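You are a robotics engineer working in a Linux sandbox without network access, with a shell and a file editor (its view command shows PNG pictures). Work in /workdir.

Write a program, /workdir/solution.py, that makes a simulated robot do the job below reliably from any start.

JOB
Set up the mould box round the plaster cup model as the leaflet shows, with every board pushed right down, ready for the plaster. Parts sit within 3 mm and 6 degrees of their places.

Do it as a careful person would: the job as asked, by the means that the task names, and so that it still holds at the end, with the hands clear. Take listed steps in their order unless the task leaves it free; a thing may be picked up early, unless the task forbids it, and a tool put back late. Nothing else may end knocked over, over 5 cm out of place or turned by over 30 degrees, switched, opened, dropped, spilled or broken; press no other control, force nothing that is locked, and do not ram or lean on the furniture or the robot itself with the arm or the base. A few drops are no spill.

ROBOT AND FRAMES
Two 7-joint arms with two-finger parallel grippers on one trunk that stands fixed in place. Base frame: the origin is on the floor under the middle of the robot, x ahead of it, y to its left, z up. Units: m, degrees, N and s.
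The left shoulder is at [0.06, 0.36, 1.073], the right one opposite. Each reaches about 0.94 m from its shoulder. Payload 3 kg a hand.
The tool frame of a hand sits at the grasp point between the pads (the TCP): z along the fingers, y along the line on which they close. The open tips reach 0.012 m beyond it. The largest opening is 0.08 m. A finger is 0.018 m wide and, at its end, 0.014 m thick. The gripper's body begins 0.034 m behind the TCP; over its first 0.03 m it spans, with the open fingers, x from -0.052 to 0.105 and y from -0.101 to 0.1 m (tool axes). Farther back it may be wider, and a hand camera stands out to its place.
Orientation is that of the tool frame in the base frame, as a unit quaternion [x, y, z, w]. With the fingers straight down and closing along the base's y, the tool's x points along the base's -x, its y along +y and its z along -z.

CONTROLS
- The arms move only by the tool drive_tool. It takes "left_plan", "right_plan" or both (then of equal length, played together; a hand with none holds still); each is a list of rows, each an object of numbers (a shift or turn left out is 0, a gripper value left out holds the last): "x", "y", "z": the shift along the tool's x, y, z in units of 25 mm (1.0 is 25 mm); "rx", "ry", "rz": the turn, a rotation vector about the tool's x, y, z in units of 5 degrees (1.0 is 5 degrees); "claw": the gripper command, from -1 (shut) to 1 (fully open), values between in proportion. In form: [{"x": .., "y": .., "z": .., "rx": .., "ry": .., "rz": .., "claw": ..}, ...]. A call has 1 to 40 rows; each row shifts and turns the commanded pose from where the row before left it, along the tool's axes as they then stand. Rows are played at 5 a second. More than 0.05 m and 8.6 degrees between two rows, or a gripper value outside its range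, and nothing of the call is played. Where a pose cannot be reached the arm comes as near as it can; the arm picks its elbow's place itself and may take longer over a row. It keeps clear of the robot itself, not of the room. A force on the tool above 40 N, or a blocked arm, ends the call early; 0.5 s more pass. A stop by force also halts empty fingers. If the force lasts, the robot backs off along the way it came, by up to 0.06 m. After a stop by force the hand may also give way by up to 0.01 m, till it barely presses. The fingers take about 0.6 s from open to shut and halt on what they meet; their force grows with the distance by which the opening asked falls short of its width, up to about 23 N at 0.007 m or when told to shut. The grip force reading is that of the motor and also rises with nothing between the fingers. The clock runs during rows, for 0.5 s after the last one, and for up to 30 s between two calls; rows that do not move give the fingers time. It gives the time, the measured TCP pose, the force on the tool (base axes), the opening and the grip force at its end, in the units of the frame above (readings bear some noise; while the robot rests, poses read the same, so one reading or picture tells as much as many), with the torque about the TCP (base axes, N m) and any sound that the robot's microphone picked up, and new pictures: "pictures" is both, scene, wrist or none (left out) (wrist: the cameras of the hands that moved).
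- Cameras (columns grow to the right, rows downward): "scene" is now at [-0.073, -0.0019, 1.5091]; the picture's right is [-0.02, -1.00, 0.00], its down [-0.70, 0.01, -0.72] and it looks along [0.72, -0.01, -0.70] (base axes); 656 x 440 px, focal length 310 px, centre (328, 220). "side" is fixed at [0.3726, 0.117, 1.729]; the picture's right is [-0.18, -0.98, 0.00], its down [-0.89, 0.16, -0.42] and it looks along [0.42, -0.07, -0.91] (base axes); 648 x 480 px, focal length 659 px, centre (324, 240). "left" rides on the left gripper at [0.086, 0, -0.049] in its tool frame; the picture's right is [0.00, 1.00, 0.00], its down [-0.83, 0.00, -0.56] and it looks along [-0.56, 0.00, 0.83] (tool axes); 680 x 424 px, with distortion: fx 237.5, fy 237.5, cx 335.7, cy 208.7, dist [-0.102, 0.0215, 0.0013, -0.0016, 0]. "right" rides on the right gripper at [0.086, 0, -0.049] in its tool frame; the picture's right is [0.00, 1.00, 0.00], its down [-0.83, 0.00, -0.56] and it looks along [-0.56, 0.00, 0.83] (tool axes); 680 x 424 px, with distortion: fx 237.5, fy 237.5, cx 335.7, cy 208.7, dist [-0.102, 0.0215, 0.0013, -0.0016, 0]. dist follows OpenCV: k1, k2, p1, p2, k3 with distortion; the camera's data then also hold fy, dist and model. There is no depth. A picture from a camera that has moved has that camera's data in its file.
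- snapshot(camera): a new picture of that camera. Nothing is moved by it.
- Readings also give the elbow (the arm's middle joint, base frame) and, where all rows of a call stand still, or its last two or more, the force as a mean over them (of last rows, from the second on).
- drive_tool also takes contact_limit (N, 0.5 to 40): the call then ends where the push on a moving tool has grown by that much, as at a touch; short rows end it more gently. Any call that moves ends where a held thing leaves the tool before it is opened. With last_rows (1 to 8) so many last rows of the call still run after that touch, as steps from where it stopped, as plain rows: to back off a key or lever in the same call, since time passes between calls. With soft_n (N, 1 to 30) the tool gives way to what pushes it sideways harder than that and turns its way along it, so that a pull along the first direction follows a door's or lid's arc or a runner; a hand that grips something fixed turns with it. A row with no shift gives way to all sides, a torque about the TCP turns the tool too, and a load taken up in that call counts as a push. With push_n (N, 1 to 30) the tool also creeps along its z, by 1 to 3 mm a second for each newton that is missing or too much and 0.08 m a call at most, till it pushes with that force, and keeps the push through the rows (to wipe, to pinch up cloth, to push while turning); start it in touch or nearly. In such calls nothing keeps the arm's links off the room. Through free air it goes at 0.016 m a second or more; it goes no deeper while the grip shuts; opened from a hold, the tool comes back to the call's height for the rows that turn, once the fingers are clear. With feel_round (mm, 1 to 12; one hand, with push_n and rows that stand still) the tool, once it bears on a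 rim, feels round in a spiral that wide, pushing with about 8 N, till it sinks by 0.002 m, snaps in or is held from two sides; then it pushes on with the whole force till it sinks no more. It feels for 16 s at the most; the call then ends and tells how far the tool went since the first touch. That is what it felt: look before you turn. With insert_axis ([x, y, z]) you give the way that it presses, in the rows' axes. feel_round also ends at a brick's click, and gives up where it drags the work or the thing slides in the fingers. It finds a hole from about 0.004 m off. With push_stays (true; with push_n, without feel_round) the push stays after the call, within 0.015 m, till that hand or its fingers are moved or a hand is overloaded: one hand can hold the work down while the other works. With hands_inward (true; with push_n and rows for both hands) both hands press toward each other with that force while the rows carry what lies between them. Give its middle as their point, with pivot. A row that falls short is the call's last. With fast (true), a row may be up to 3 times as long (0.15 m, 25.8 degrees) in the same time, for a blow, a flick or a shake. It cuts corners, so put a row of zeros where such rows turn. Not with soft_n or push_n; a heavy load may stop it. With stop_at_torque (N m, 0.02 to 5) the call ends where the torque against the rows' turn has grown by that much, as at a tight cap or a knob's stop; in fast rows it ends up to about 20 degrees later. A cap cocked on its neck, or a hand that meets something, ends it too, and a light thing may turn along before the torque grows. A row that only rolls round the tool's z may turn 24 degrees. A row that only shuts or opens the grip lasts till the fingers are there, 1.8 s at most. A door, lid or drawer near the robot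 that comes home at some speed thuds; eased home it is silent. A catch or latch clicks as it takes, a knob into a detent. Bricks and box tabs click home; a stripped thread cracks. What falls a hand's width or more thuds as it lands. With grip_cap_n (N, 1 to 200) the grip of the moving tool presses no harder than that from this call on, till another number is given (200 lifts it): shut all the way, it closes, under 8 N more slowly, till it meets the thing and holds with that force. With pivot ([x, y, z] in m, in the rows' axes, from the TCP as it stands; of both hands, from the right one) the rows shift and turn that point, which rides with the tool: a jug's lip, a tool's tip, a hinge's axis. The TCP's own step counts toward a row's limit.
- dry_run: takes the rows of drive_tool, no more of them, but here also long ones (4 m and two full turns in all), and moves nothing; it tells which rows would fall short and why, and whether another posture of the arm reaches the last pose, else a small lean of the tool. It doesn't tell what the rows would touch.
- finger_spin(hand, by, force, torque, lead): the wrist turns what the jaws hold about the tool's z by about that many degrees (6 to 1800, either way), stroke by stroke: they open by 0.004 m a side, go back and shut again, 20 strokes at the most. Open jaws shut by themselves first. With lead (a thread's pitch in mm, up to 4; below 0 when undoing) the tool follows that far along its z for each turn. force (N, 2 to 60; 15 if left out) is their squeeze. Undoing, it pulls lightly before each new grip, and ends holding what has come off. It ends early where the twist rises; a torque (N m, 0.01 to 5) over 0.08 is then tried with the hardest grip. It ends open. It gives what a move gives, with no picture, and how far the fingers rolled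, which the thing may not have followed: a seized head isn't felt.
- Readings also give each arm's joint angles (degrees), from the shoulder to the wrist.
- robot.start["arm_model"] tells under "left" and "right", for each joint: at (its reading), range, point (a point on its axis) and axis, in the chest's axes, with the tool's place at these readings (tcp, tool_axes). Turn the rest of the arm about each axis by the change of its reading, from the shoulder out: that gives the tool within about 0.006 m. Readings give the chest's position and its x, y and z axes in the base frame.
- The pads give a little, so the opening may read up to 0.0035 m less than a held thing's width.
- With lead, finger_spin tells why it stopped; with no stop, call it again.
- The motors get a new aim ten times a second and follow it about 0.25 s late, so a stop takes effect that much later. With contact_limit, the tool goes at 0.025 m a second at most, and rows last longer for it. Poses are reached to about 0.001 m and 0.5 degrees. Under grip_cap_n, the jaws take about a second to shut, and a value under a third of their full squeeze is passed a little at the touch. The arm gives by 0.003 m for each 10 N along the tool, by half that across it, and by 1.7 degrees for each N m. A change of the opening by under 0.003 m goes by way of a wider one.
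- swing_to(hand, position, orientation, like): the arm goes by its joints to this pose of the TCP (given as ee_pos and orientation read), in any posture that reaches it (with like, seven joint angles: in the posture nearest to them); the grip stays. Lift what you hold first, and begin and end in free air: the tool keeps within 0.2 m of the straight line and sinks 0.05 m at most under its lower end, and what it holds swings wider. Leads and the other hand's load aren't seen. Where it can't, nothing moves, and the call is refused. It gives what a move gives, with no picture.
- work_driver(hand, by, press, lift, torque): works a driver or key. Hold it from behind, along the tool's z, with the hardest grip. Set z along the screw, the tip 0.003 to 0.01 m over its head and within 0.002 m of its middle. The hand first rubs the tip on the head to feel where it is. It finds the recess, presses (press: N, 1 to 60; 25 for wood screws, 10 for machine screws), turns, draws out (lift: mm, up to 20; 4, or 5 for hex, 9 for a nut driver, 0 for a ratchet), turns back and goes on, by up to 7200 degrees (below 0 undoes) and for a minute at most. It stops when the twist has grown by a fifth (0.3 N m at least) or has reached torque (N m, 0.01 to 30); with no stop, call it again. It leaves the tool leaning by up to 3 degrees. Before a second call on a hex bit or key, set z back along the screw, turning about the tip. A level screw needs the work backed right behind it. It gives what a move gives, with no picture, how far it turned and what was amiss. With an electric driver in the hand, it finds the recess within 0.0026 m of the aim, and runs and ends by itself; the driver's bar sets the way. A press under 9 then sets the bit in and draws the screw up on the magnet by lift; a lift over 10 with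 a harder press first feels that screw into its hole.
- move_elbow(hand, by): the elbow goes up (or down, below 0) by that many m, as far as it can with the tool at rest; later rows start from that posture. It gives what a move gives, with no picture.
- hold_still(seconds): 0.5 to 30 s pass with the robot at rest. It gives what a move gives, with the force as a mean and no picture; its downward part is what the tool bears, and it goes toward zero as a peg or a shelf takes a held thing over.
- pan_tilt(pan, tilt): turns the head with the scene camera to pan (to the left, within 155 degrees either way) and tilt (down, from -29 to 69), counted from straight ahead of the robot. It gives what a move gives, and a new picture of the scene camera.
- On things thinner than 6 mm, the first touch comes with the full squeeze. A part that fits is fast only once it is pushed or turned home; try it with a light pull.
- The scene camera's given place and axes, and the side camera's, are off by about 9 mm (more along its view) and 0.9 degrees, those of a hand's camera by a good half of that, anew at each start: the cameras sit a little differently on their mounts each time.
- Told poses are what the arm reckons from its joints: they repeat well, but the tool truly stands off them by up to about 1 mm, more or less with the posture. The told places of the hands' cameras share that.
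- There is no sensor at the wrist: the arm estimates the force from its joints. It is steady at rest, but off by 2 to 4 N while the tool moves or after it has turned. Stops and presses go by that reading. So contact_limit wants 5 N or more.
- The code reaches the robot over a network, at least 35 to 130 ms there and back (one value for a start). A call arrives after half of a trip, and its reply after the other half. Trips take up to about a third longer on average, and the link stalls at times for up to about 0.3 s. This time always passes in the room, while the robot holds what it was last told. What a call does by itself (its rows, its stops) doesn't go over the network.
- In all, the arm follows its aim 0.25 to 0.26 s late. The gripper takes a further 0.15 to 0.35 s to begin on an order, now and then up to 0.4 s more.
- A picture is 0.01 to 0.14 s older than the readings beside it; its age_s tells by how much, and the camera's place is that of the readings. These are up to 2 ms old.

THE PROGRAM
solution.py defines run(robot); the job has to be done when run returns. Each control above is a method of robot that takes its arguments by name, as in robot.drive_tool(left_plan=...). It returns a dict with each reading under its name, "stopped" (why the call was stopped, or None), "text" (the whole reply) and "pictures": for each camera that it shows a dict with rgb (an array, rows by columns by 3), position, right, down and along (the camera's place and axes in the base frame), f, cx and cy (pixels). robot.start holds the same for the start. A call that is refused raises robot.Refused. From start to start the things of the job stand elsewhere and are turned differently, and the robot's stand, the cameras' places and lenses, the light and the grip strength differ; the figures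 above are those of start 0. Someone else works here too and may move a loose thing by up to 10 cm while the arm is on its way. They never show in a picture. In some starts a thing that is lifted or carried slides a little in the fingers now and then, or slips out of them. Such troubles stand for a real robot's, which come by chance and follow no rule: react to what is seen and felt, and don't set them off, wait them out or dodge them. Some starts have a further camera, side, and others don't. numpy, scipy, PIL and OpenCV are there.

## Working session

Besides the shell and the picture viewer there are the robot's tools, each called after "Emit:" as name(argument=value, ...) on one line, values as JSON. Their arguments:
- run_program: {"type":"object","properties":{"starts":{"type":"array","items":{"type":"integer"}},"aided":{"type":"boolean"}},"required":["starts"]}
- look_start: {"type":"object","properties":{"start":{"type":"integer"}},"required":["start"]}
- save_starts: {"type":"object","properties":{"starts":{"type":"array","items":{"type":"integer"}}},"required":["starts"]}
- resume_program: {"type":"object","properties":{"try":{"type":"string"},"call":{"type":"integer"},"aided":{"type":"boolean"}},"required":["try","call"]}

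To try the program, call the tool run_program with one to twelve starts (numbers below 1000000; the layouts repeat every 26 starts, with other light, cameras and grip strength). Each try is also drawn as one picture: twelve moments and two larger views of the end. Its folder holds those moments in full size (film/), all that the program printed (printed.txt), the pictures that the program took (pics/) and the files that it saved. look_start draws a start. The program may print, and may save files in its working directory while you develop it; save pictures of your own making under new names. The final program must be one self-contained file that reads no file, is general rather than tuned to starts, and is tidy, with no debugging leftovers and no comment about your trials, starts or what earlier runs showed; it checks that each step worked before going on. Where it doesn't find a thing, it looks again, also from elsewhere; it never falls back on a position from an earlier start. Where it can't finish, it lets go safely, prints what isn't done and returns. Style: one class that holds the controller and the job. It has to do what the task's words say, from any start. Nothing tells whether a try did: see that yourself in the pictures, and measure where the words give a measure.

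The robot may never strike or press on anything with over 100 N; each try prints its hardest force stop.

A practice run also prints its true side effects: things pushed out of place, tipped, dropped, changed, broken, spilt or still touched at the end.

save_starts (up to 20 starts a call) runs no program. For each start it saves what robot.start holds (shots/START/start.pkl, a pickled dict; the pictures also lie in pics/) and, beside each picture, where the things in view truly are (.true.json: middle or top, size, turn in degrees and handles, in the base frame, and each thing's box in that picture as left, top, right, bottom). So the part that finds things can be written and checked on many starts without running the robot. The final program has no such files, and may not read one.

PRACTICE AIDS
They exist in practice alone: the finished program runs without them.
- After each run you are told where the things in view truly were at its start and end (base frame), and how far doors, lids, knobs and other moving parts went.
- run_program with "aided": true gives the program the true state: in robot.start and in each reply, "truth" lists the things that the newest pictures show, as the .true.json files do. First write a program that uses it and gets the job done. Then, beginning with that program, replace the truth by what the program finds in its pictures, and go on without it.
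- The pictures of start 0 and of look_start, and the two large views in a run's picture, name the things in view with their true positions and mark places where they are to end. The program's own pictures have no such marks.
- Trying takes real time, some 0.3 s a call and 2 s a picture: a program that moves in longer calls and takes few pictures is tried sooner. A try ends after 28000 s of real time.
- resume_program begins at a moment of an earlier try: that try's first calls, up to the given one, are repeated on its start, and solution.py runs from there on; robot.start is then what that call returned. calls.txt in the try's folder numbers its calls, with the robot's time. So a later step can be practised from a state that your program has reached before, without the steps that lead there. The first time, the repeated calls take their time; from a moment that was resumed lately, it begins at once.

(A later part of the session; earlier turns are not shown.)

```bash
cd /workdir; ls; wc -l src/*.py; cat src/a_head.py src/b_motion.py
```

```text
__pycache__
build.sh
dev
pics
runs
shots
solution.py
src
start0
summ.py
  348 src/a_head.py
  136 src/b_motion.py
  265 src/c_vision.py
  250 src/d_find.py
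  135 src/e_plan.py
  384 src/f_job.py
 1518 total
"""Set up the mould box round the plaster cup model, in the leaflet's order.

Lengths are in metres and angles in degrees. A pose is a 4 x 4 matrix in the base frame.
A part's own frame has its origin in the middle of its underside, with z up.
"""
from collections import Counter
from functools import cache, partial
from itertools import combinations, product
from types import SimpleNamespace as Record

import cv2
import numpy as np
from scipy.ndimage import distance_transform_edt, gaussian_filter, map_coordinates
from scipy.optimize import least_squares
from scipy.spatial.transform import Rotation

TABLE = 0.74
PLATE_HALF, PLATE_THICK = 0.09, 0.024
PLATE_TOP = TABLE + PLATE_THICK
GROOVE_AT, GROOVE_WIDTH, GROOVE_HALF, GROOVE_DEPTH = 0.0595, 0.0097, 0.0803, 0.005
PIN_AT, PIN_HEIGHT = 0.0375, 0.008
SPINDLE_RADIUS, SPINDLE_HEIGHT = 0.006, 0.034
BOARD_HALF, BOARD_THICK, BEVEL = 0.08, 0.009, 0.0007
RACK_HALF, RACK_FLOOR, RACK_HEIGHT, RACK_PITCH = 0.055, 0.006, 0.022, 0.037
LEAFLET_HEIGHT = 0.27

# Round parts: (radius, height) of their outline from the bottom up.
ROUND = {
    'key': [(0.0093, 0.0), (0.0093, 0.009), (0.0084, 0.0118), (0.0066, 0.0140), (0.0036, 0.0156), (0.001, 0.016)],
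    'collar': [(0.0293, 0.0), (0.0293, 0.0112), (0.0285, 0.012)],
    'cup': [(0.027, 0.0), (0.0268, 0.012), (0.0255, 0.024), (0.0225, 0.036), (0.0175, 0.045)],
    'ring': [(0.0148, 0.0), (0.0148, 0.0092), (0.014, 0.010)],
}
CUP_PIN = [(0.004, 0.045), (0.004, 0.051), (0.003, 0.052)]
# Boards: height, and their cuts as (place along the board, depth); a depth below 0 is cut from below.
BOARD = {
    'pale': (0.085, [(-GROOVE_AT, 0.0425), (GROOVE_AT, 0.0425)]),
    'dark': (0.085, [(-GROOVE_AT, -0.0425), (0.0, 0.008), (GROOVE_AT, -0.0425)]),
    'bar': (0.034, [(-GROOVE_AT, -0.004), (GROOVE_AT, -0.004)]),
}
NAMES = {'key': 'mould key', 'collar': 'pouring collar', 'cup': 'cup model', 'ring': 'foot ring',
         'pale': 'pale board', 'dark': 'dark board', 'bar': 'bridge bar'}
# The leaflet's steps: the part, its place on the plate (x toward the leaflet) and its turn there.
STEPS = [('key', (x * PIN_AT, y * PIN_AT, PLATE_THICK), 0.0) for x, y in product((1, -1), (-1, 1))] \
    + [('collar', (0.0, 0.0, PLATE_THICK), 0.0), ('cup', (0.0, 0.0, PLATE_THICK + 0.012), 0.0),
       ('ring', (0.0, 0.0, PLATE_THICK + 0.057), 0.0)] \
    + [('pale', (x * GROOVE_AT, 0.0, PLATE_THICK - GROOVE_DEPTH), 90.0) for x in (1, -1)] \
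    + [('dark', (0.0, y * GROOVE_AT, PLATE_THICK - GROOVE_DEPTH), 0.0) for y in (1, -1)] \
    + [('bar', (0.0, 0.0, PLATE_THICK - GROOVE_DEPTH + 0.073), 90.0)]
# The heights over its seat from which and to which a part is lowered past each rim that it may catch on.
GATES = {'key': [(0.014, -0.004)], 'collar': [(0.04, -0.004)], 'cup': [(0.028, -0.004)], 'ring': [(0.013, -0.004)],
         'pale': [(0.011, -0.003)], 'dark': [(0.091, 0.047), (0.047, 0.0365)], 'bar': [(0.018, -0.003)]}
# How a thing is held: its width, and the height of the fingertips above its underside.
HOLD = {'key': (0.0186, 0.002), 'collar': (0.0586, 0.002), 'cup': (0.054, 0.008), 'ring': (0.0296, 0.002),
        'pale': (BOARD_THICK, 0.062), 'dark': (BOARD_THICK, 0.062), 'bar': (BOARD_THICK, 0.0195),
        'spindle': (2 * SPINDLE_RADIUS, 0.019), 'cup top': (0.049, 0.029)}
GRIP_ALONG = {'pale': (0.0, -0.018, 0.018, -0.036, 0.036), 'dark': (-0.009, 0.009, -0.018, 0.018, -0.036, 0.036),
              'bar': (0.0, -0.018, 0.018, -0.036, 0.036, -0.054, 0.054, -0.07, 0.07)}

# How well a pixel matches a material. Its red and its blue are logarithms of their ratio to its green,
# and its light is its brightest channel, all counted from the colour of the table.
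MATERIALS = {
    'table': lambda red, blue, light: ramp(light, 0.35, 0.5) * band(red, -0.1, 0.13, 0.05) * band(blue, -0.18, 0.14, 0.06),
    'plate': lambda red, blue, light: ramp(red, -0.08, -0.18) * band(blue, -0.3, 0.17, 0.1),
    'key': lambda red, blue, light: ramp(blue, -0.3, -0.6) * ramp(red + 0.3 * blue, 0.12, 0.04) * ramp(light, 0.3, 0.45),
    'brass': lambda red, blue, light: ramp(blue, -0.15, -0.4) * ramp(red + 0.3 * blue, 0.14, 0.06) * ramp(light, 0.3, 0.45),
    'collar': lambda red, blue, light: ramp(blue, 0.15, 0.3) * ramp(red, -0.05, -0.15),
    'cup': lambda red, blue, light: ramp(light, 0.35, 0.5) * band(red, -0.09, 0.15, 0.06) * band(blue, -0.33, 0.17, 0.1),
    'ring': lambda red, blue, light: ramp(light, 0.7, 0.4) * band(red, -0.14, 0.2 + ramp(light, 0.26, 0.0), 0.07)
    * band(blue, -0.21 - 3.0 * ramp(light, 0.26, 0.0), 0.25, 0.1),
    'black': lambda red, blue, light: MATERIALS['ring'](red, blue, 0.5 * light) * ramp(light, 0.65, 0.12),
    'pale': lambda red, blue, light: band(red, 0.045, 0.37, 0.06) * ramp(blue, -0.06, -0.13) * ramp(light - red, 0.0, 0.2),
    'dark': lambda red, blue, light: band(red, 0.16, 0.78, 0.15) * ramp(light, 0.8, 0.62) * ramp(blue + 2.6 * red, -0.15, 0.05),
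    'pale top': lambda red, blue, light: band(red, 0.04, 0.22, 0.06) * band(blue, -0.5, -0.08, 0.07) * ramp(light, 0.7, 0.9),
    'dark top': lambda red, blue, light: band(red, 0.26, 0.6, 0.14) * band(light, 0.33, 0.68, 0.12) * ramp(blue, -0.9, -0.7),
    'bar': lambda red, blue, light: ramp(red, 0.6, 0.8) * ramp(light, 0.15, 0.28),
}

HANDS = ('left', 'right')
OTHER = {'left': 'right', 'right': 'left'}
WRIST_BACK, WRIST_OFFSET, ARM_LENGTH = 0.207, 0.088, 0.719
TURN_MIDDLE, TURN_RANGE = {'left': -45.0, 'right': 45.0}, 150.0
OPEN, TIP = 0.08, 0.012
HIGH, HOVER, EASY_REACH, HANDS_APART = 1.05, 0.06, 0.778, 0.3
OVER_ALL = PLATE_TOP + 0.095
# Where to try next, in a part's own x and y, when it has come down on a rim.
HOPS = 0.0011 * np.array([(0, 0), (0, 0), (1, 0), (-1, 0), (0, 1), (0, -1), (2, 0), (-2, 0)])


class Stuck(Exception):
    """The job can't go on."""


def pose(place=(0.0, 0.0, 0.0), yaw=0.0, pitch=0.0):
    """A frame at this place, turned about the vertical and then about its own y."""
    cy, sy, cp, sp = np.cos(np.radians(yaw)), np.sin(np.radians(yaw)), np.cos(np.radians(pitch)), np.sin(np.radians(pitch))
    return np.array([[cy * cp, -sy, cy * sp, place[0]], [sy * cp, cy, sy * sp, place[1]],
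                     [-sp, 0.0, cp, place[2]], [0.0, 0.0, 0.0, 1.0]])


def hand_pose(place, yaw=0.0, tilt=0.0):
    """Fingers down, the camera looking toward yaw; a tilt above 0 leans the fingertips that way."""
    return pose(place, yaw, 180.0 - tilt)


def rigid(place, matrix):
    out = np.eye(4)
    out[:3, :3], out[:3, 3] = matrix, place
    return out


def nudge(step):
    """The frame for a shift (first three numbers) and a rotation vector (last three)."""
    return rigid(step[:3], Rotation.from_rotvec(step[3:]).as_matrix())


def inverse(frame):
    return rigid(-frame[:3, :3].T @ frame[:3, 3], frame[:3, :3].T)


def apply(frame, points):
    return np.asarray(points) @ frame[:3, :3].T + frame[:3, 3]


def shifted(frame, shift):
    return rigid(frame[:3, 3] + shift, frame[:3, :3])


def raised(frame, height):
    return shifted(frame, (0.0, 0.0, height))


def gap(first, second):
    """The level distance between two frames."""
    return np.linalg.norm(first[:2, 3] - second[:2, 3])


def yaw_of(frame):
    return np.degrees(np.arctan2(-frame[0, 1], frame[1, 1]))


def wrap(angle, period=360.0):
    return (angle + period / 2) % period - period / 2


def heading(angle):
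    return np.array([np.cos(np.radians(angle)), np.sin(np.radians(angle)), 0.0])


def unit(vectors):
    return vectors / np.maximum(np.linalg.norm(vectors, axis=-1, keepdims=True), 1e-12)


def ramp(value, zero, one):
    return np.clip((value - zero) / (one - zero), 0.0, 1.0)


def band(value, low, high, soft):
    return ramp(value, low - soft / 2, low + soft / 2) * ramp(value, high + soft / 2, high - soft / 2)


def corners(low, high):
    return np.array(list(product(*zip(low, high))))


def finger_boxes(opening):
    """Both fingers as boxes (low corner, high corner) in the tool frame."""
    half = opening / 2
    steps = [(0.0092, 0.0, 0.0145, -0.008, 0.012), (0.0095, 0.006, 0.020, -0.018, -0.008),
             (0.0105, 0.003, 0.027, -0.036, -0.018)]
    boxes = []
    for wide, inner, outer, top, tip in steps:
        boxes.append(((-wide, half + inner, top), (wide, half + outer, tip)))
        boxes.append(((-wide, -half - outer, top), (wide, -half - inner, tip)))
    return boxes


def body_boxes():
    """The gripper's body, its camera and the wrist as boxes in the tool frame."""
    return [((-0.022, -0.102, -0.06), (0.022, 0.102, -0.034)), ((-0.033, -0.104, -0.13), (0.033, 0.104, -0.06)),
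            ((-0.054, -0.02, -0.10), (-0.02, 0.02, -0.04)), ((0.072, -0.018, -0.09), (0.113, 0.018, -0.055)),
            ((0.083, -0.018, -0.06), (0.10, 0.018, -0.043)), ((0.03, -0.01, -0.10), (0.08, 0.01, -0.062)),
            ((-0.06, -0.09, -0.28), (0.06, 0.09, -0.11))]


def part_boxes(kind):
    """A part as boxes in its own frame."""
    if kind == 'plate':
        return [((-PLATE_HALF, -PLATE_HALF, 0.0), (PLATE_HALF, PLATE_HALF, PLATE_THICK))]
    if kind == 'spindle':
        return [((-SPINDLE_RADIUS, -SPINDLE_RADIUS, 0.0), (SPINDLE_RADIUS, SPINDLE_RADIUS, SPINDLE_HEIGHT))]
    if kind in ROUND:
        rings = ROUND[kind] + (CUP_PIN if kind == 'cup' else [])
        return [((-r, -r, z0), (r, r, z1)) for (r, z0), (_, z1) in zip(rings, rings[1:]) if z1 > z0]
    height, cuts = BOARD[kind]
    spans, start = [], -BOARD_HALF
    for at, depth in cuts:
        spans.append((start, at - GROOVE_WIDTH / 2, 0.0, height))
        start = at + GROOVE_WIDTH / 2
        spans.append((at - GROOVE_WIDTH / 2, start, max(0.0, -depth), height - max(0.0, depth)))
    spans.append((start, BOARD_HALF, 0.0, height))
    return [((x0, -BOARD_THICK / 2, z0), (x1, BOARD_THICK / 2, z1)) for x0, x1, z0, z1 in spans]


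def box_skin(low, high, cell=0.004):
    """Points all over a box's faces."""
    axes = [np.linspace(a, b, int((b - a) / cell) + 2) for a, b in zip(low, high)]
    points = np.stack(np.meshgrid(*axes), -1).reshape(-1, 3)
    return points[((points == low) | (points == high)).any(1)]


@cache
def part_skin(kind):
    """Points all over a part, in its own frame."""
    if kind == 'plate':
        return np.vstack([box_skin((-PLATE_HALF, -PLATE_HALF, PLATE_THICK / 2), (PLATE_HALF, PLATE_HALF, PLATE_THICK), 0.006)]
                         + [round_skin([(0.003, PIN_HEIGHT)], 6) + (x, y, PLATE_THICK) for x, y in product((-PIN_AT, PIN_AT), repeat=2)])
    if kind == 'spindle':
        return round_skin([(SPINDLE_RADIUS, z) for z in np.linspace(0.0, SPINDLE_HEIGHT, 8)], 12)
    if kind in BOARD:
        return box_skin((-BOARD_HALF, -BOARD_THICK / 2, 0.0), (BOARD_HALF, BOARD_THICK / 2, BOARD[kind][0]), 0.006)
    radii, heights = np.transpose(ROUND[kind] + (CUP_PIN if kind == 'cup' else []))
    return round_skin([(np.interp(z, heights, radii), z) for z in np.linspace(0.0, heights[-1], int(heights[-1] / 0.003) + 2)], 32)


def distance(points, boxes):
    """The least distance from the points to the boxes; below 0 where a point is inside one."""
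    if not len(points):
        return np.inf
    low, high = np.array(boxes).transpose(1, 0, 2)[:, :, None]
    beyond = np.maximum(low - points, points - high)
    return float((np.linalg.norm(np.maximum(beyond, 0.0), axis=-1) + np.minimum(beyond.max(-1), 0.0)).min())


def grip_pose(kind, tilt, along=0.0):
    """The hand's pose in the frame of the thing that it holds, with the pads' lowest part on the thing."""
    frame = hand_pose((0.0, 0.0, 0.0), 0.0, tilt)
    touch, corner = apply(frame, [(0.005 * np.clip(tilt / 30.0, -1, 1), 0.0, TIP), (0.009 * np.sign(tilt), 0.0, TIP)])
    return shifted(frame, (along - touch[0], 0.0, HOLD[kind][1] - corner[2]))


def between_pads(held):
    """A part's frame in the tool's, once the pads have squared it."""
    frame = pose((held[0, 3], 0.0, held[2, 3]), 0.0, np.degrees(np.arctan2(held[0, 2], held[2, 2])))
    return frame if held[1, 1] > 0.0 else frame @ pose(yaw=180.0)


def hidden(eye, points, solids, margin):
    """Which points lie behind one of the solids, each a frame with its boxes."""
    out = np.zeros(len(points), bool)
    for frame, boxes in solids:
        back = inverse(frame)
        start = apply(back, eye)
        way = apply(back, points) - start
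        way[np.abs(way) < 1e-9] = 1e-9
        for low, high in boxes:
            a, b = (np.array(low) - margin - start) / way, (np.array(high) + margin - start) / way
            enter, leave = np.minimum(a, b).max(1), np.maximum(a, b).min(1)
            out |= (enter < leave) & (enter < 1.0) & (leave > 0.0)
    return out


def plate_edges(eye):
    """Points on the edges of the plate's top, their direction, the side that looks brighter, and no creases."""
    rows = []
    beside = np.r_[np.linspace(-0.05, 0.05, 26), -0.077, -0.073, -0.069, 0.069, 0.073, 0.077]
    for quarter in range(4):
        turn = pose((0.0, 0.0, PLATE_THICK), 90.0 * quarter)
        edge = [(GROOVE_AT + side * GROOVE_WIDTH / 2, y, side) for side in (-1, 1) for y in beside]
        edge += [(GROOVE_HALF, side * GROOVE_AT + y, 1) for side in (-1, 1) for y in (-0.002, 0.0, 0.002)]
        if eye @ turn[:3, 0] < PLATE_HALF:
            edge += [(PLATE_HALF, y, 1) for y in np.linspace(-0.085, 0.085, 30)]
        edge = np.array(edge)
        rows.append((apply(turn, edge * (1, 1, 0)), np.tile(turn[:3, 1], (len(edge), 1)), edge[:, 2:] * turn[:3, 0],
                     np.zeros(len(edge), bool)))
    return [np.concatenate(column) for column in zip(*rows)]


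def round_skin(rings, count=90):
    angle = np.linspace(0, 2 * np.pi, count, endpoint=False)
    return np.vstack([np.c_[r * np.cos(angle), r * np.sin(angle), np.full(count, z)] for r, z in rings])


def round_edges(rings, eye, count=48):
    """Points on the outline of a round body as seen from the eye, their direction, the way out, and no creases."""
    skin = round_skin(rings)
    along = unit(skin.mean(0) - eye)
    across = unit(np.cross(along, (0.31, 0.53, 0.79)))
    flat = (skin - eye) @ np.c_[across, np.cross(along, across)] / ((skin - eye) @ along)[:, None]
    order = cv2.convexHull((flat * 1000).astype(np.float32), returnPoints=False)[:, 0]
    order = np.r_[order, order[0]]
    run = np.r_[0, np.cumsum(np.linalg.norm(np.diff(flat[order], axis=0), axis=1))]
    at = (np.arange(count) + 0.5) / count * run[-1]
    points = np.stack([np.interp(at, run, skin[order, axis]) for axis in range(3)], 1)
    tangents = unit(np.diff(skin[order], axis=0))[np.searchsorted(run, at) - 1]
    return points, tangents, points - skin.mean(0), np.zeros(count, bool)


def board_edges(kind, eye):
    """Points on the edges of a board as seen from the eye, their direction, the way out, and which are creases."""
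    height, cuts = BOARD[kind]
    x, y, z = np.eye(3)
    half = GROOVE_WIDTH / 2
    rims = [(side * BOARD_HALF * x, side * BOARD_HALF * x + height * z, side * x) for side in (-1, 1)]
    knees = []
    for level, up in ((height, 1), (0.0, -1)):
        mine = [(at, abs(depth)) for at, depth in cuts if depth * up > 0]
        stops = [-BOARD_HALF] + [at + side * half for at, _ in mine for side in (-1, 1)] + [BOARD_HALF]
        for a, b in zip(stops[::2], stops[1::2]):
            rims.append((a * x + level * z, b * x + level * z, up * z))
            knees += [(a * x + level * z, -x, up * z), (b * x + level * z, x, up * z)]
        for (at, depth), side in product(mine, (-1, 1)):
            mouth = (at + side * half) * x + level * z
            rims.append((mouth, mouth - up * depth * z, -side * x))
    edges = [(a + side * BOARD_THICK / 2 * y, b + side * BOARD_THICK / 2 * y, face, side * y)
             for a, b, face in rims for side in (-1, 1)]
    edges += [(knee - BOARD_THICK / 2 * y, knee + BOARD_THICK / 2 * y, first, second) for knee, first, second in knees]
    rows = []
    for a, b, first, second in edges:
        facing = unit(eye - a) @ np.c_[first, second]
        crease = facing.min() > 0.08 and (b - a)[0] == 0.0
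        if facing.max() < 0.0 or (facing.min() > 0.0 and not crease):
            continue
        length = np.linalg.norm(b - a)
        count = max(7, int(length / 0.004))
        spare = min(0.002, length / 3)
        points = a + np.linspace(spare, length - spare, count)[:, None] * unit(b - a)
        out = unit(np.cross(b - a, points - eye))
        out *= np.sign(out @ (first + second))[:, None]
        inset = (first + second) / 2 if crease else np.where((out @ first > out @ second)[:, None], second, first)
        rows.append((points - BEVEL * inset, np.tile(unit(b - a), (count, 1)), out, np.full(count, crease)))
    points, tangents, outward, creases = (np.concatenate(column) for column in zip(*rows))
    shown = ~hidden(eye, points + 0.0012 * np.where(creases[:, None], unit(eye - points), outward), [(np.eye(4), part_boxes(kind))], -0.0003)
    return points[shown], tangents[shown], outward[shown], creases[shown]


def shape_of(kind, screens, offset=np.eye(4)):
    """What to look for of a thing: its edges, the material inside them, and the solids that may hide them."""
    if kind == 'plate':
        edges, material = plate_edges, None
    elif kind == 'cup':
        edges, material = partial(round_edges, CUP_PIN), 'brass'
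    elif kind == 'cup body':
        edges, material = partial(round_edges, ROUND['cup']), 'cup'
    else:
        edges, material = partial(board_edges, kind) if kind in BOARD else partial(round_edges, ROUND[kind]), kind
    return Record(edges=edges, material=material, screens=screens, offset=offset)


class MouldBox:
    """The controller of the two arms, and the job."""

    def __init__(self, robot):
        self.robot = robot
        self.reading = dict(robot.start)
        chest = rigid(robot.start['chest position'], np.array(robot.start['chest axes']).T)
        self.shoulder = {hand: apply(chest, robot.start['arm_model'][hand]['point'][1]) for hand in HANDS}
        self.home = {hand: hand_pose((place[0] + 0.36, place[1] * 1.06, HIGH + 0.02)) for hand, place in self.shoulder.items()}
        self.aim = {hand: self.tool(hand) for hand in HANDS}
        self.told_mount = {hand: inverse(self.tool(hand)) @ self.told_camera(robot.start['pictures'][hand])
                           for hand in HANDS}
        self.mount = dict(self.told_mount)
        self.white = {}
        self.plate = None
        self.leaflet = None
        self.clutter = np.zeros((0, 3))
        self.loose = []
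        self.refused = []
        self.active = None
        self.load = None
        self.cramped = set()
        self.steps = [Record(kind=kind, seat=pose(place, yaw), done=False, source=None, tries=0, slips=0, proud=0.0)
                      for kind, place, yaw in STEPS]

    # ------------------------------------------------------------------ moving

    def call(self, control, **arguments):
        reply = getattr(self.robot, control)(**arguments)
        self.reading.update(reply)
        return reply

    def tool(self, hand):
        """The measured pose of a hand."""
        return rigid(self.reading[hand + '_ee_pos'], Rotation.from_quat(self.reading[hand + '_orientation']).as_matrix())

    def opening(self, hand):
        return self.reading[hand + '_opening']

    def force(self, hand):
        return np.array(self.reading[hand + '_ft_force'])

    def azimuth(self, hand, place):
        return np.degrees(np.arctan2(place[1] - self.shoulder[hand][1], place[0] - self.shoulder[hand][0]))

    def wrist_turn(self, hand, frame):
        """The hand's yaw counted from the way the arm points, on the side to which the wrist can turn."""
        return wrap(yaw_of(frame) - self.azimuth(hand, frame[:3, 3]) - TURN_MIDDLE[hand]) + TURN_MIDDLE[hand]

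    def slack(self, hand, frame):
        """How far the arm is from being stretched at this pose."""
        way = frame[:3, 3] - WRIST_BACK * frame[:3, 2] - self.shoulder[hand]
        along = way @ frame[:3, 2]
        return ARM_LENGTH - np.hypot(along, np.sqrt(max(way @ way - along ** 2, 0.0)) - WRIST_OFFSET)

    def between(self, hand, start, goal, step=0.04, turn=8.0):
        """The poses of a straight move, which turns the way round that the wrist allows."""
        yaws = [self.wrist_turn(hand, end) + self.azimuth(hand, end[:3, 3]) for end in (start, goal)]
        leans = [pose(yaw=-yaw)[:3, :3] @ end[:3, :3] for yaw, end in zip(yaws, (start, goal))]
        lean = Rotation.from_matrix(leans[0].T @ leans[1]).as_rotvec()
        shift = goal[:3, 3] - start[:3, 3]
        angle = abs(yaws[1] - yaws[0]) + np.degrees(np.linalg.norm(lean))
        count = int(np.ceil(max(np.linalg.norm(shift) / step, angle / turn, 1.0)))
        return [pose(start[:3, 3] + t * shift, yaws[0] + t * (yaws[1] - yaws[0]))
                @ rigid((0, 0, 0), leans[0] @ Rotation.from_rotvec(t * lean).as_matrix())
                for t in np.arange(1, count + 1) / count]

    @staticmethod
    def rows(start, path):
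        out = []
        for here, there in zip([start] + path, path):
            step = inverse(here) @ there
            turn = Rotation.from_matrix(step[:3, :3]).as_rotvec(degrees=True)
            out.append(dict(zip(('x', 'y', 'z', 'rx', 'ry', 'rz'), map(float, np.r_[step[:3, 3] / 0.025, turn / 5.0]))))
        return out

    def move(self, hand, *goals, step=0.04, turn=8.0, rest=1, opening=None, **options):
        """Go through these poses. Returns why the move was stopped, or None."""
        path = []
        for goal in goals:
            path += self.between(hand, path[-1] if path else self.aim[hand], goal, step, turn)
        path += [goals[-1]] * rest
        rows = self.rows(self.aim[hand], path)
        if opening is not None:
            rows[0]['claw'] = float(np.clip(2 * opening / OPEN - 1, -1, 1))
        for first in range(0, len(rows), 40):
            try:
                stopped = self.call('drive_tool', **{hand + '_plan': rows[first:first + 40]}, **options)['stopped']
            except self.robot.Refused as refusal:
                stopped = f'refused: {refusal}'
            if stopped:
                self.aim[hand] = self.tool(hand)
                return stopped
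        self.aim[hand] = goals[-1]
        return None

    def miss(self, hand, goal, point=(0.0, 0.0, 0.0)):
        """What the hand lacks to be at the goal, in base axes: the shift of a point that it carries, and the turn."""
        tool = self.tool(hand)
        return apply(goal, point) - apply(tool, point), Rotation.from_matrix(goal[:3, :3] @ tool[:3, :3].T).as_rotvec(degrees=True)

    def settle(self, hand, goal, point=(0.0, 0.0, 0.0), near=0.0006, square=0.35, tries=4):
        """In free air, take out what is left of the error, on those axes where it is over half a step of the arm."""
        for _ in range(tries):
            turn = self.miss(hand, goal)[1]
            turn = turn * (np.abs(turn) > square)
            shift = self.miss(hand, goal, np.multiply(point, not turn.any()))[0]
            shift = shift * (np.abs(shift) > near)
            if not (shift.any() or turn.any()):
                break
            self.aim[hand] = rigid(goal[:3, 3] - shift, Rotation.from_rotvec(-turn, degrees=True).as_matrix() @ goal[:3, :3])
            self.move(hand, goal)

    def go(self, hand, *goals, **options):
        """A move through free air. Returns whether the hand has arrived."""
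        if self.move(hand, *goals, **options):
            return False
        self.settle(hand, goals[-1], near=0.002, square=1.0, tries=2)
        shift, turn = self.miss(hand, goals[-1])
        return np.linalg.norm(shift) < 0.005 and np.linalg.norm(turn) < 2.5

    def set_fingers(self, hand, opening):
        self.call('drive_tool', **{hand + '_plan': [{'claw': float(np.clip(2 * opening / OPEN - 1, -1, 1))}]})

    def within_reach(self, hand, frame, spare=0.025):
        """This pose, drawn in toward the shoulder as far as is needed."""
        while self.slack(hand, frame) < spare:
            frame = shifted(frame, -0.005 * heading(self.azimuth(hand, frame[:3, 3])))
        return frame

    def park(self, hand):
        """Take a hand up and back to its own side."""
        here, home = self.aim[hand], self.home[hand]
        if np.linalg.norm(here[:3, 3] - home[:3, 3]) > 0.01:
            self.go(hand, self.within_reach(hand, raised(here, max(0.0, HIGH - here[2, 3])), 0.005), home, step=0.048)
```

```bash
cd /workdir; cat src/c_vision.py
```

```text
    # ------------------------------------------------------------------ cameras

    @staticmethod
    def told_camera(picture):
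        axes = Rotation.from_matrix(np.c_[picture['right'], picture['down'], picture['along']]).as_matrix()
        return rigid(picture['position'], axes)

    def make_view(self, camera, picture):
        view = Record(camera=camera, rgb=picture['rgb'], told=self.told_camera(picture),
                      focal=np.array([picture['f'], picture.get('fy', picture['f'])]),
                      centre=np.array([picture['cx'], picture['cy']]),
                      dist=np.array(picture.get('dist', np.zeros(5)), float), tool=None, colours={})
        if camera in HANDS:
            view.tool, view.opening = self.tool(camera), self.opening(camera)
        return view

    def look(self, camera):
        return self.make_view(camera, self.call('snapshot', camera=camera)['pictures'][camera])

    def camera_pose(self, view):
        return view.told if view.tool is None else view.tool @ self.mount[view.camera]

    def eye(self, view):
        return self.camera_pose(view)[:3, 3]

    def project(self, view, points, camera=None):
        """Pixels of base-frame points; what is behind or far beside the camera lands outside the picture."""
        local = apply(inverse(self.camera_pose(view) if camera is None else camera), points)
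        depth = np.maximum(local[..., 2], 1e-6)
        x, y = np.clip(local[..., 0] / depth, -3, 3), np.clip(local[..., 1] / depth, -3, 3)
        k1, k2, p1, p2, k3 = view.dist
        r2 = x * x + y * y
        gain = 1 + r2 * (k1 + r2 * (k2 + r2 * k3))
        bent = np.stack([x * gain + 2 * p1 * x * y + p2 * (r2 + 2 * x * x),
                         y * gain + p1 * (r2 + 2 * y * y) + 2 * p2 * x * y], -1)
        return bent * view.focal + view.centre

    def rays(self, view, pixels):
        """Unit directions in the base frame through these pixels."""
        lens = np.array([[view.focal[0], 0, view.centre[0]], [0, view.focal[1], view.centre[1]], [0, 0, 1]])
        flat = cv2.undistortPointsIter(np.array(pixels, float).reshape(-1, 1, 2), lens, view.dist, None, None,
                                       (cv2.TERM_CRITERIA_COUNT, 30, 0))[:, 0]
        return unit(np.c_[flat, np.ones(len(flat))]) @ self.camera_pose(view)[:3, :3].T

    def clear_pixels(self, view, bodies=()):
        """1 where the picture shows the room, 0 on the hand's own fingers and on these clouds of points."""
        mask = np.ones(view.rgb.shape[:2], np.float32)
        if view.tool is not None:
            bodies = [*bodies] + [apply(view.tool, corners(np.array(low) - 0.003, np.array(high) + 0.003))
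                                  for low, high in finger_boxes(view.opening)]
        for body in bodies:
            ahead = apply(inverse(self.camera_pose(view)), body)
            body = body[np.hypot(*ahead[:, :2].T) < 2.6 * ahead[:, 2]]
            if len(body):
                cv2.fillConvexPoly(mask, cv2.convexHull(self.project(view, body).round().astype(np.int32)), 0.0)
        return mask

    @staticmethod
    def grid(middle, half, cell, height):
        """Points of a level square, as rows along y and columns along x."""
        steps = np.arange(-round(half / cell), round(half / cell) + 1) * cell
        x, y = np.meshgrid(middle[0] + steps, middle[1] + steps)
        return np.stack([x, y, np.full_like(x, height)], -1)

    def sample(self, view, points, *images):
        """The images' values where these gridded points appear; 0 outside the picture."""
        pixels = self.project(view, points).astype(np.float32)
        return [cv2.remap(image, pixels[..., 0], pixels[..., 1], cv2.INTER_LINEAR) for image in images]

    def measure_white(self, view, middle):
        """The table's colour in this camera, against which the others are judged."""
        pixels, = self.sample(view, self.grid(middle, 0.2, 0.005, TABLE), view.rgb.astype(np.float32))
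        pixels = pixels[pixels.sum(-1) > 0]
        bright = pixels[pixels.min(1) > 0.75 * np.percentile(pixels.min(1), 90)]
        return np.median(bright, axis=0)

    def colour(self, view, name):
        """How much each pixel looks like the named material, from 0 to 1."""
        if name not in view.colours:
            rgb = cv2.GaussianBlur(view.rgb.astype(np.float32), (0, 0), 0.7) / self.white[view.camera].astype(np.float32)
            red, _, blue = np.moveaxis(np.log((rgb + 0.04) / (rgb[..., 1:2] + 0.04)), -1, 0)
            # Where the red channel is at its limit, a warm colour is redder than it reads.
            red += ramp(view.rgb[..., 0], 245.0, 253.0) * np.maximum(np.minimum(-0.6 * blue, 0.13) - red, 0.0)
            view.colours[name] = MATERIALS[name](red, blue, rgb.max(-1)).astype(np.float32)
        return view.colours[name]

    # ------------------------------------------------------------------ fitting models to pictures

    def find_edges(self, view, edges, solids, reach, material):
        """Look across each model edge for the picture's: (which are in view, how plain each is, pixels, normals).

        With a material, the edge is one at which that material ends or has a crease; without, one that gets brighter.
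        """
        points, tangents, outward, creases = edges
        pixels = self.project(view, points)
        along = unit(self.project(view, points + 1e-4 * tangents) - pixels)
        normal = np.c_[along[:, 1], -along[:, 0]]
        normal *= np.sign(((self.project(view, points + 1e-4 * unit(outward)) - pixels) * normal).sum(1))[:, None]
        steps = np.arange(-reach - 2.0, reach + 2.01, 0.5)
        spots = pixels[:, None, None] + steps[:, None, None] * normal[:, None, None] \
            + np.array([-1.0, 0.0, 1.0])[:, None] * along[:, None, None]

        def across(image):
            return map_coordinates(image, (spots[..., 1], spots[..., 0]), order=1, mode='nearest').mean(2)

        smooth = cv2.GaussianBlur(view.rgb.astype(np.float32), (0, 0), 0.8)
        profile = np.stack([across(smooth[..., channel]) for channel in range(3)], -1)
        slope = (profile[:, 2:] - profile[:, :-2]) / (profile.mean((1, 2))[:, None, None] + 20.0)
        slope = gaussian_filter(slope, (0, 1.0, 0), mode='nearest')[:, 3:-3]
        if material is None:
            strength = slope.mean(-1)
            score = np.sqrt(np.maximum(strength, 0.0))
        else:
            strength = np.linalg.norm(slope, axis=-1) / np.sqrt(3)
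            match = across(self.colour(view, material))
            inner, outer = match[:, :-8], match[:, 8:]
            score = np.sqrt(strength) * np.where(creases[:, None], 0.4 + 0.4 * np.maximum(inner, outer),
                                                 (0.4 + 0.6 * inner) * (1.0 - 0.6 * outer))
        steps = steps[4:-4]
        peak = (strength[:, 1:-1] >= strength[:, 2:]) & (strength[:, 1:-1] > strength[:, :-2])
        score = score[:, 1:-1] * peak * (1.0 - 0.5 * (steps[1:-1] / reach) ** 2)
        each, best = np.arange(len(points)), score.argmax(1) + 1
        before, top, after = (strength[each, best + side] for side in (-1, 0, 1))
        offset = steps[best] + 0.25 * (before - after) / np.minimum(before - 2 * top + after, -1e-9)
        size = np.array(view.rgb.shape[1::-1])
        fingers = [(view.tool, finger_boxes(view.opening))]
        seen = ((pixels > 4) & (pixels < size - 5)).all(1) & ~hidden(self.eye(view), points, fingers + solids, 0.001)
        plain = score.max(1) * (seen & (score.max(1) > 0.05) & (top > 0.012))
        return seen, plain, pixels + offset[:, None] * normal, normal

    def fit(self, views, place, shapes, spread, reaches, mounts=None):
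        """Fit a model to the pictures.

        place(numbers) is the model's pose, and mounts(numbers) the camera's pose on the hand if that is sought too.
        spread tells how far the numbers may be from 0. Returns them, the share of the edges in view that fit,
        and how plain those are that run across the model's length.
        """
        spread = np.array(spread)
        numbers = np.zeros(len(spread))
        for reach in reaches:
            found, marks = [], []
            for view, shape in product(views, shapes):
                frame = place(numbers) @ shape.offset
                points, tangents, outward, creases = shape.edges(apply(inverse(frame), self.eye(view)))
                edges = apply(frame, points), tangents @ frame[:3, :3].T, outward @ frame[:3, :3].T, creases
                seen, plain, pixels, normal = self.find_edges(view, edges, shape.screens, reach, shape.material)
                good = plain > 0
                found.append((view, apply(shape.offset, points[good]), pixels[good], normal[good]))
                marks.append(np.c_[plain, np.abs(tangents[:, 0]) < 0.5][seen])

            def errors(scaled):
                frame = place(scaled * spread)
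                mount = mounts and mounts(scaled * spread)
                return np.concatenate([
                    ((self.project(view, apply(frame, points), None if mount is None else view.tool @ mount) - pixels)
                     * normal).sum(1) for view, points, pixels, normal in found])

            scale = max(0.5, reach / 5)

            def softened(scaled):
                error = errors(scaled) / scale
                return np.r_[np.sign(error) * np.sqrt(np.log1p(error ** 2)), scaled]

            numbers = least_squares(softened, numbers / spread, max_nfev=25).x * spread
            if mounts:
                self.mount[views[0].camera] = mounts(numbers)
        close = np.abs(errors(numbers / spread)) < 1.0
        plain, crosswise = np.vstack(marks).T
        return Record(numbers=numbers, frame=place(numbers), count=int(close.sum()), share=close.sum() / max(len(plain), 1),
                      ends=(plain * crosswise)[plain > 0][close].sum() / max(crosswise.sum(), 8))

    # ------------------------------------------------------------------ the plate

    def spot_plate(self, view):
        """Where a green square of the plate's size lies on the table in a far view, or None."""
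        cell, middle = 0.006, np.array([0.65, 0.0, TABLE])
        points = self.grid(middle, 0.7, cell, PLATE_TOP)
        self.white[view.camera] = np.median(view.rgb[view.rgb.min(-1) > np.percentile(view.rgb.min(-1), 80)], axis=0)
        green, = self.sample(view, points, self.colour(view, 'plate'))
        best = (0.35, None)
        for yaw in range(0, 90, 10):
            far = np.abs(apply(pose(yaw=-yaw), self.grid((0, 0), 0.18, cell, 0.0))).max(-1)
            inside, around = far < PLATE_HALF, (far > PLATE_HALF + 0.015) & (far < PLATE_HALF + 0.045)
            score = cv2.filter2D(green, -1, (inside / inside.sum() - around / around.sum()).astype(np.float32))
            if score.max() > best[0]:
                best = (score.max(), pose(points.reshape(-1, 3)[score.argmax()] - (0, 0, PLATE_THICK), yaw))
        return best[1]

    def search_plate(self, view, guess, span, yaws, lifts=(0.0,)):
        """The pose near the guess at which the plate's edges best meet those of the picture."""
        cell = 0.001
        green = self.colour(view, 'plate')
        shade = np.log(cv2.GaussianBlur(view.rgb[..., 1].astype(np.float32), (0, 0), 0.7) + 15.0)
        near_green = cv2.dilate(cv2.GaussianBlur(green, (0, 0), 1.0), np.ones((5, 5))) * self.clear_pixels(view)
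        points, _, outward, _ = plate_edges(apply(inverse(guess), self.eye(view)))
        seen = ~hidden(self.eye(view), apply(guess, points), self.solids(), 0.001)
        best = (-np.inf, guess)
        for lift in lifts:
            level = self.grid(guess[:3, 3], span + 0.13, cell, guess[2, 3] + PLATE_THICK + lift)
            flat, weight = self.sample(view, level, shade, near_green)
            slopes = np.gradient(cv2.GaussianBlur(flat, (0, 0), 1.0))[::-1]
            damp = cv2.erode(weight, np.ones((2, 2))) / (np.hypot(*slopes) + 0.04)
            slopes = [cv2.GaussianBlur(slope * damp, (0, 0), 1.0) for slope in slopes]
            for yaw in yaws:
                turn = pose(yaw=yaw_of(guess) + yaw)
                column, row = (apply(turn, points[seen])[:, :2] / cell + 130).round().astype(int).T
                score = 0.0
                for slope, lean in zip(slopes, apply(turn, outward[seen]).T):
                    kernel = np.zeros((261, 261), np.float32)
                    np.add.at(kernel, (row, column), lean)
                    score = score + cv2.matchTemplate(slope, kernel, cv2.TM_CCORR)
                if score.max() > best[0]:
                    row, column = np.unravel_index(score.argmax(), score.shape)
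                    best = (score.max(), shifted(turn, level[row + 130, column + 130] - (0, 0, PLATE_THICK)))
        return best[1]

    def fit_plate(self, view, guess, held=()):
        """Fit the plate together with the boards that stand in it."""
        self.plate = guess
        shapes = [shape_of('plate', self.solids() + list(held))]
        shapes += [shape_of(step.kind, self.solids(step) + list(held) + [(guess, part_boxes('plate'))], step.seat)
                   for step in self.steps if step.done and step.kind in BOARD]
        return self.fit([view], lambda n: shifted(guess, n[:3]) @ pose(yaw=n[3]), shapes, (0.01, 0.01, 0.0003, 3.0), (4, 2.5, 2))

    def follow_plate(self, view, held=()):
        """Bring the plate's pose up to date from one picture. Returns whether it was seen."""
        before = self.plate
        for span, yaws in ((0.0, ()), (0.02, np.arange(-6, 6.1, 2)), (0.13, np.arange(-45, 45, 3))):
            self.plate = before
            fit = self.fit_plate(view, self.search_plate(view, before, span, yaws) if span else before, held)
            if fit.share > 0.62 and fit.count > 50:
                self.plate = fit.frame
                return True
        self.plate = before
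        return False

    def calibrate(self, views):
        """Find how a hand's camera truly sits, from its views of the plate. Returns whether they all agree."""
        hand = views[0].camera
        told, start = self.told_mount[hand], self.plate
        self.mount[hand] = told
        shapes, sightings = [shape_of('plate', self.solids())], []
        for view in views:
            rough = self.search_plate(view, start, 0.03, np.arange(-3, 3.1, 1.5), np.arange(-0.015, 0.016, 0.005))
            fit = self.fit([view], lambda n: rough @ nudge(n), shapes, (0.01, 0.01, 0.01, 0.02, 0.02, 0.05), (5, 3, 2))
            if fit.share < 0.5 or fit.count < 80:
                return False
            sightings.append((view, inverse(view.tool @ told) @ fit.frame))
        marks = corners((-0.07, -0.07, PLATE_THICK), (0.07, 0.07, PLATE_THICK))

        def plate(n):
            return shifted(pose((*start[:2, 3], TABLE), yaw_of(start) + n[3]), n[:3])

        def errors(n):
            gaps = [apply(view.tool @ told @ nudge(n[4:]) @ seen, marks) - apply(plate(n), marks) for view, seen in sightings]
            return np.r_[np.ravel(gaps) / 0.001, n[2] / 0.0005, n[4:] / 0.01]

        first = least_squares(errors, np.zeros(10), loss='soft_l1', x_scale=0.01).x
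        self.mount[hand] = told @ nudge(first[4:])
        fit = self.fit(views, lambda n: plate(np.r_[first[:2] + n[:2], n[2], first[3] + n[3]]),
                       shapes, (0.01, 0.01, 0.0001, 3.0) + (0.01,) * 6, (4, 2.5, 2),
                       mounts=lambda n: told @ nudge(first[4:] + n[4:]))
        self.plate = fit.frame
        return fit.share > 0.7 and all(gap(self.fit_plate(view, fit.frame).frame, fit.frame) < 0.001 for view in views)
```

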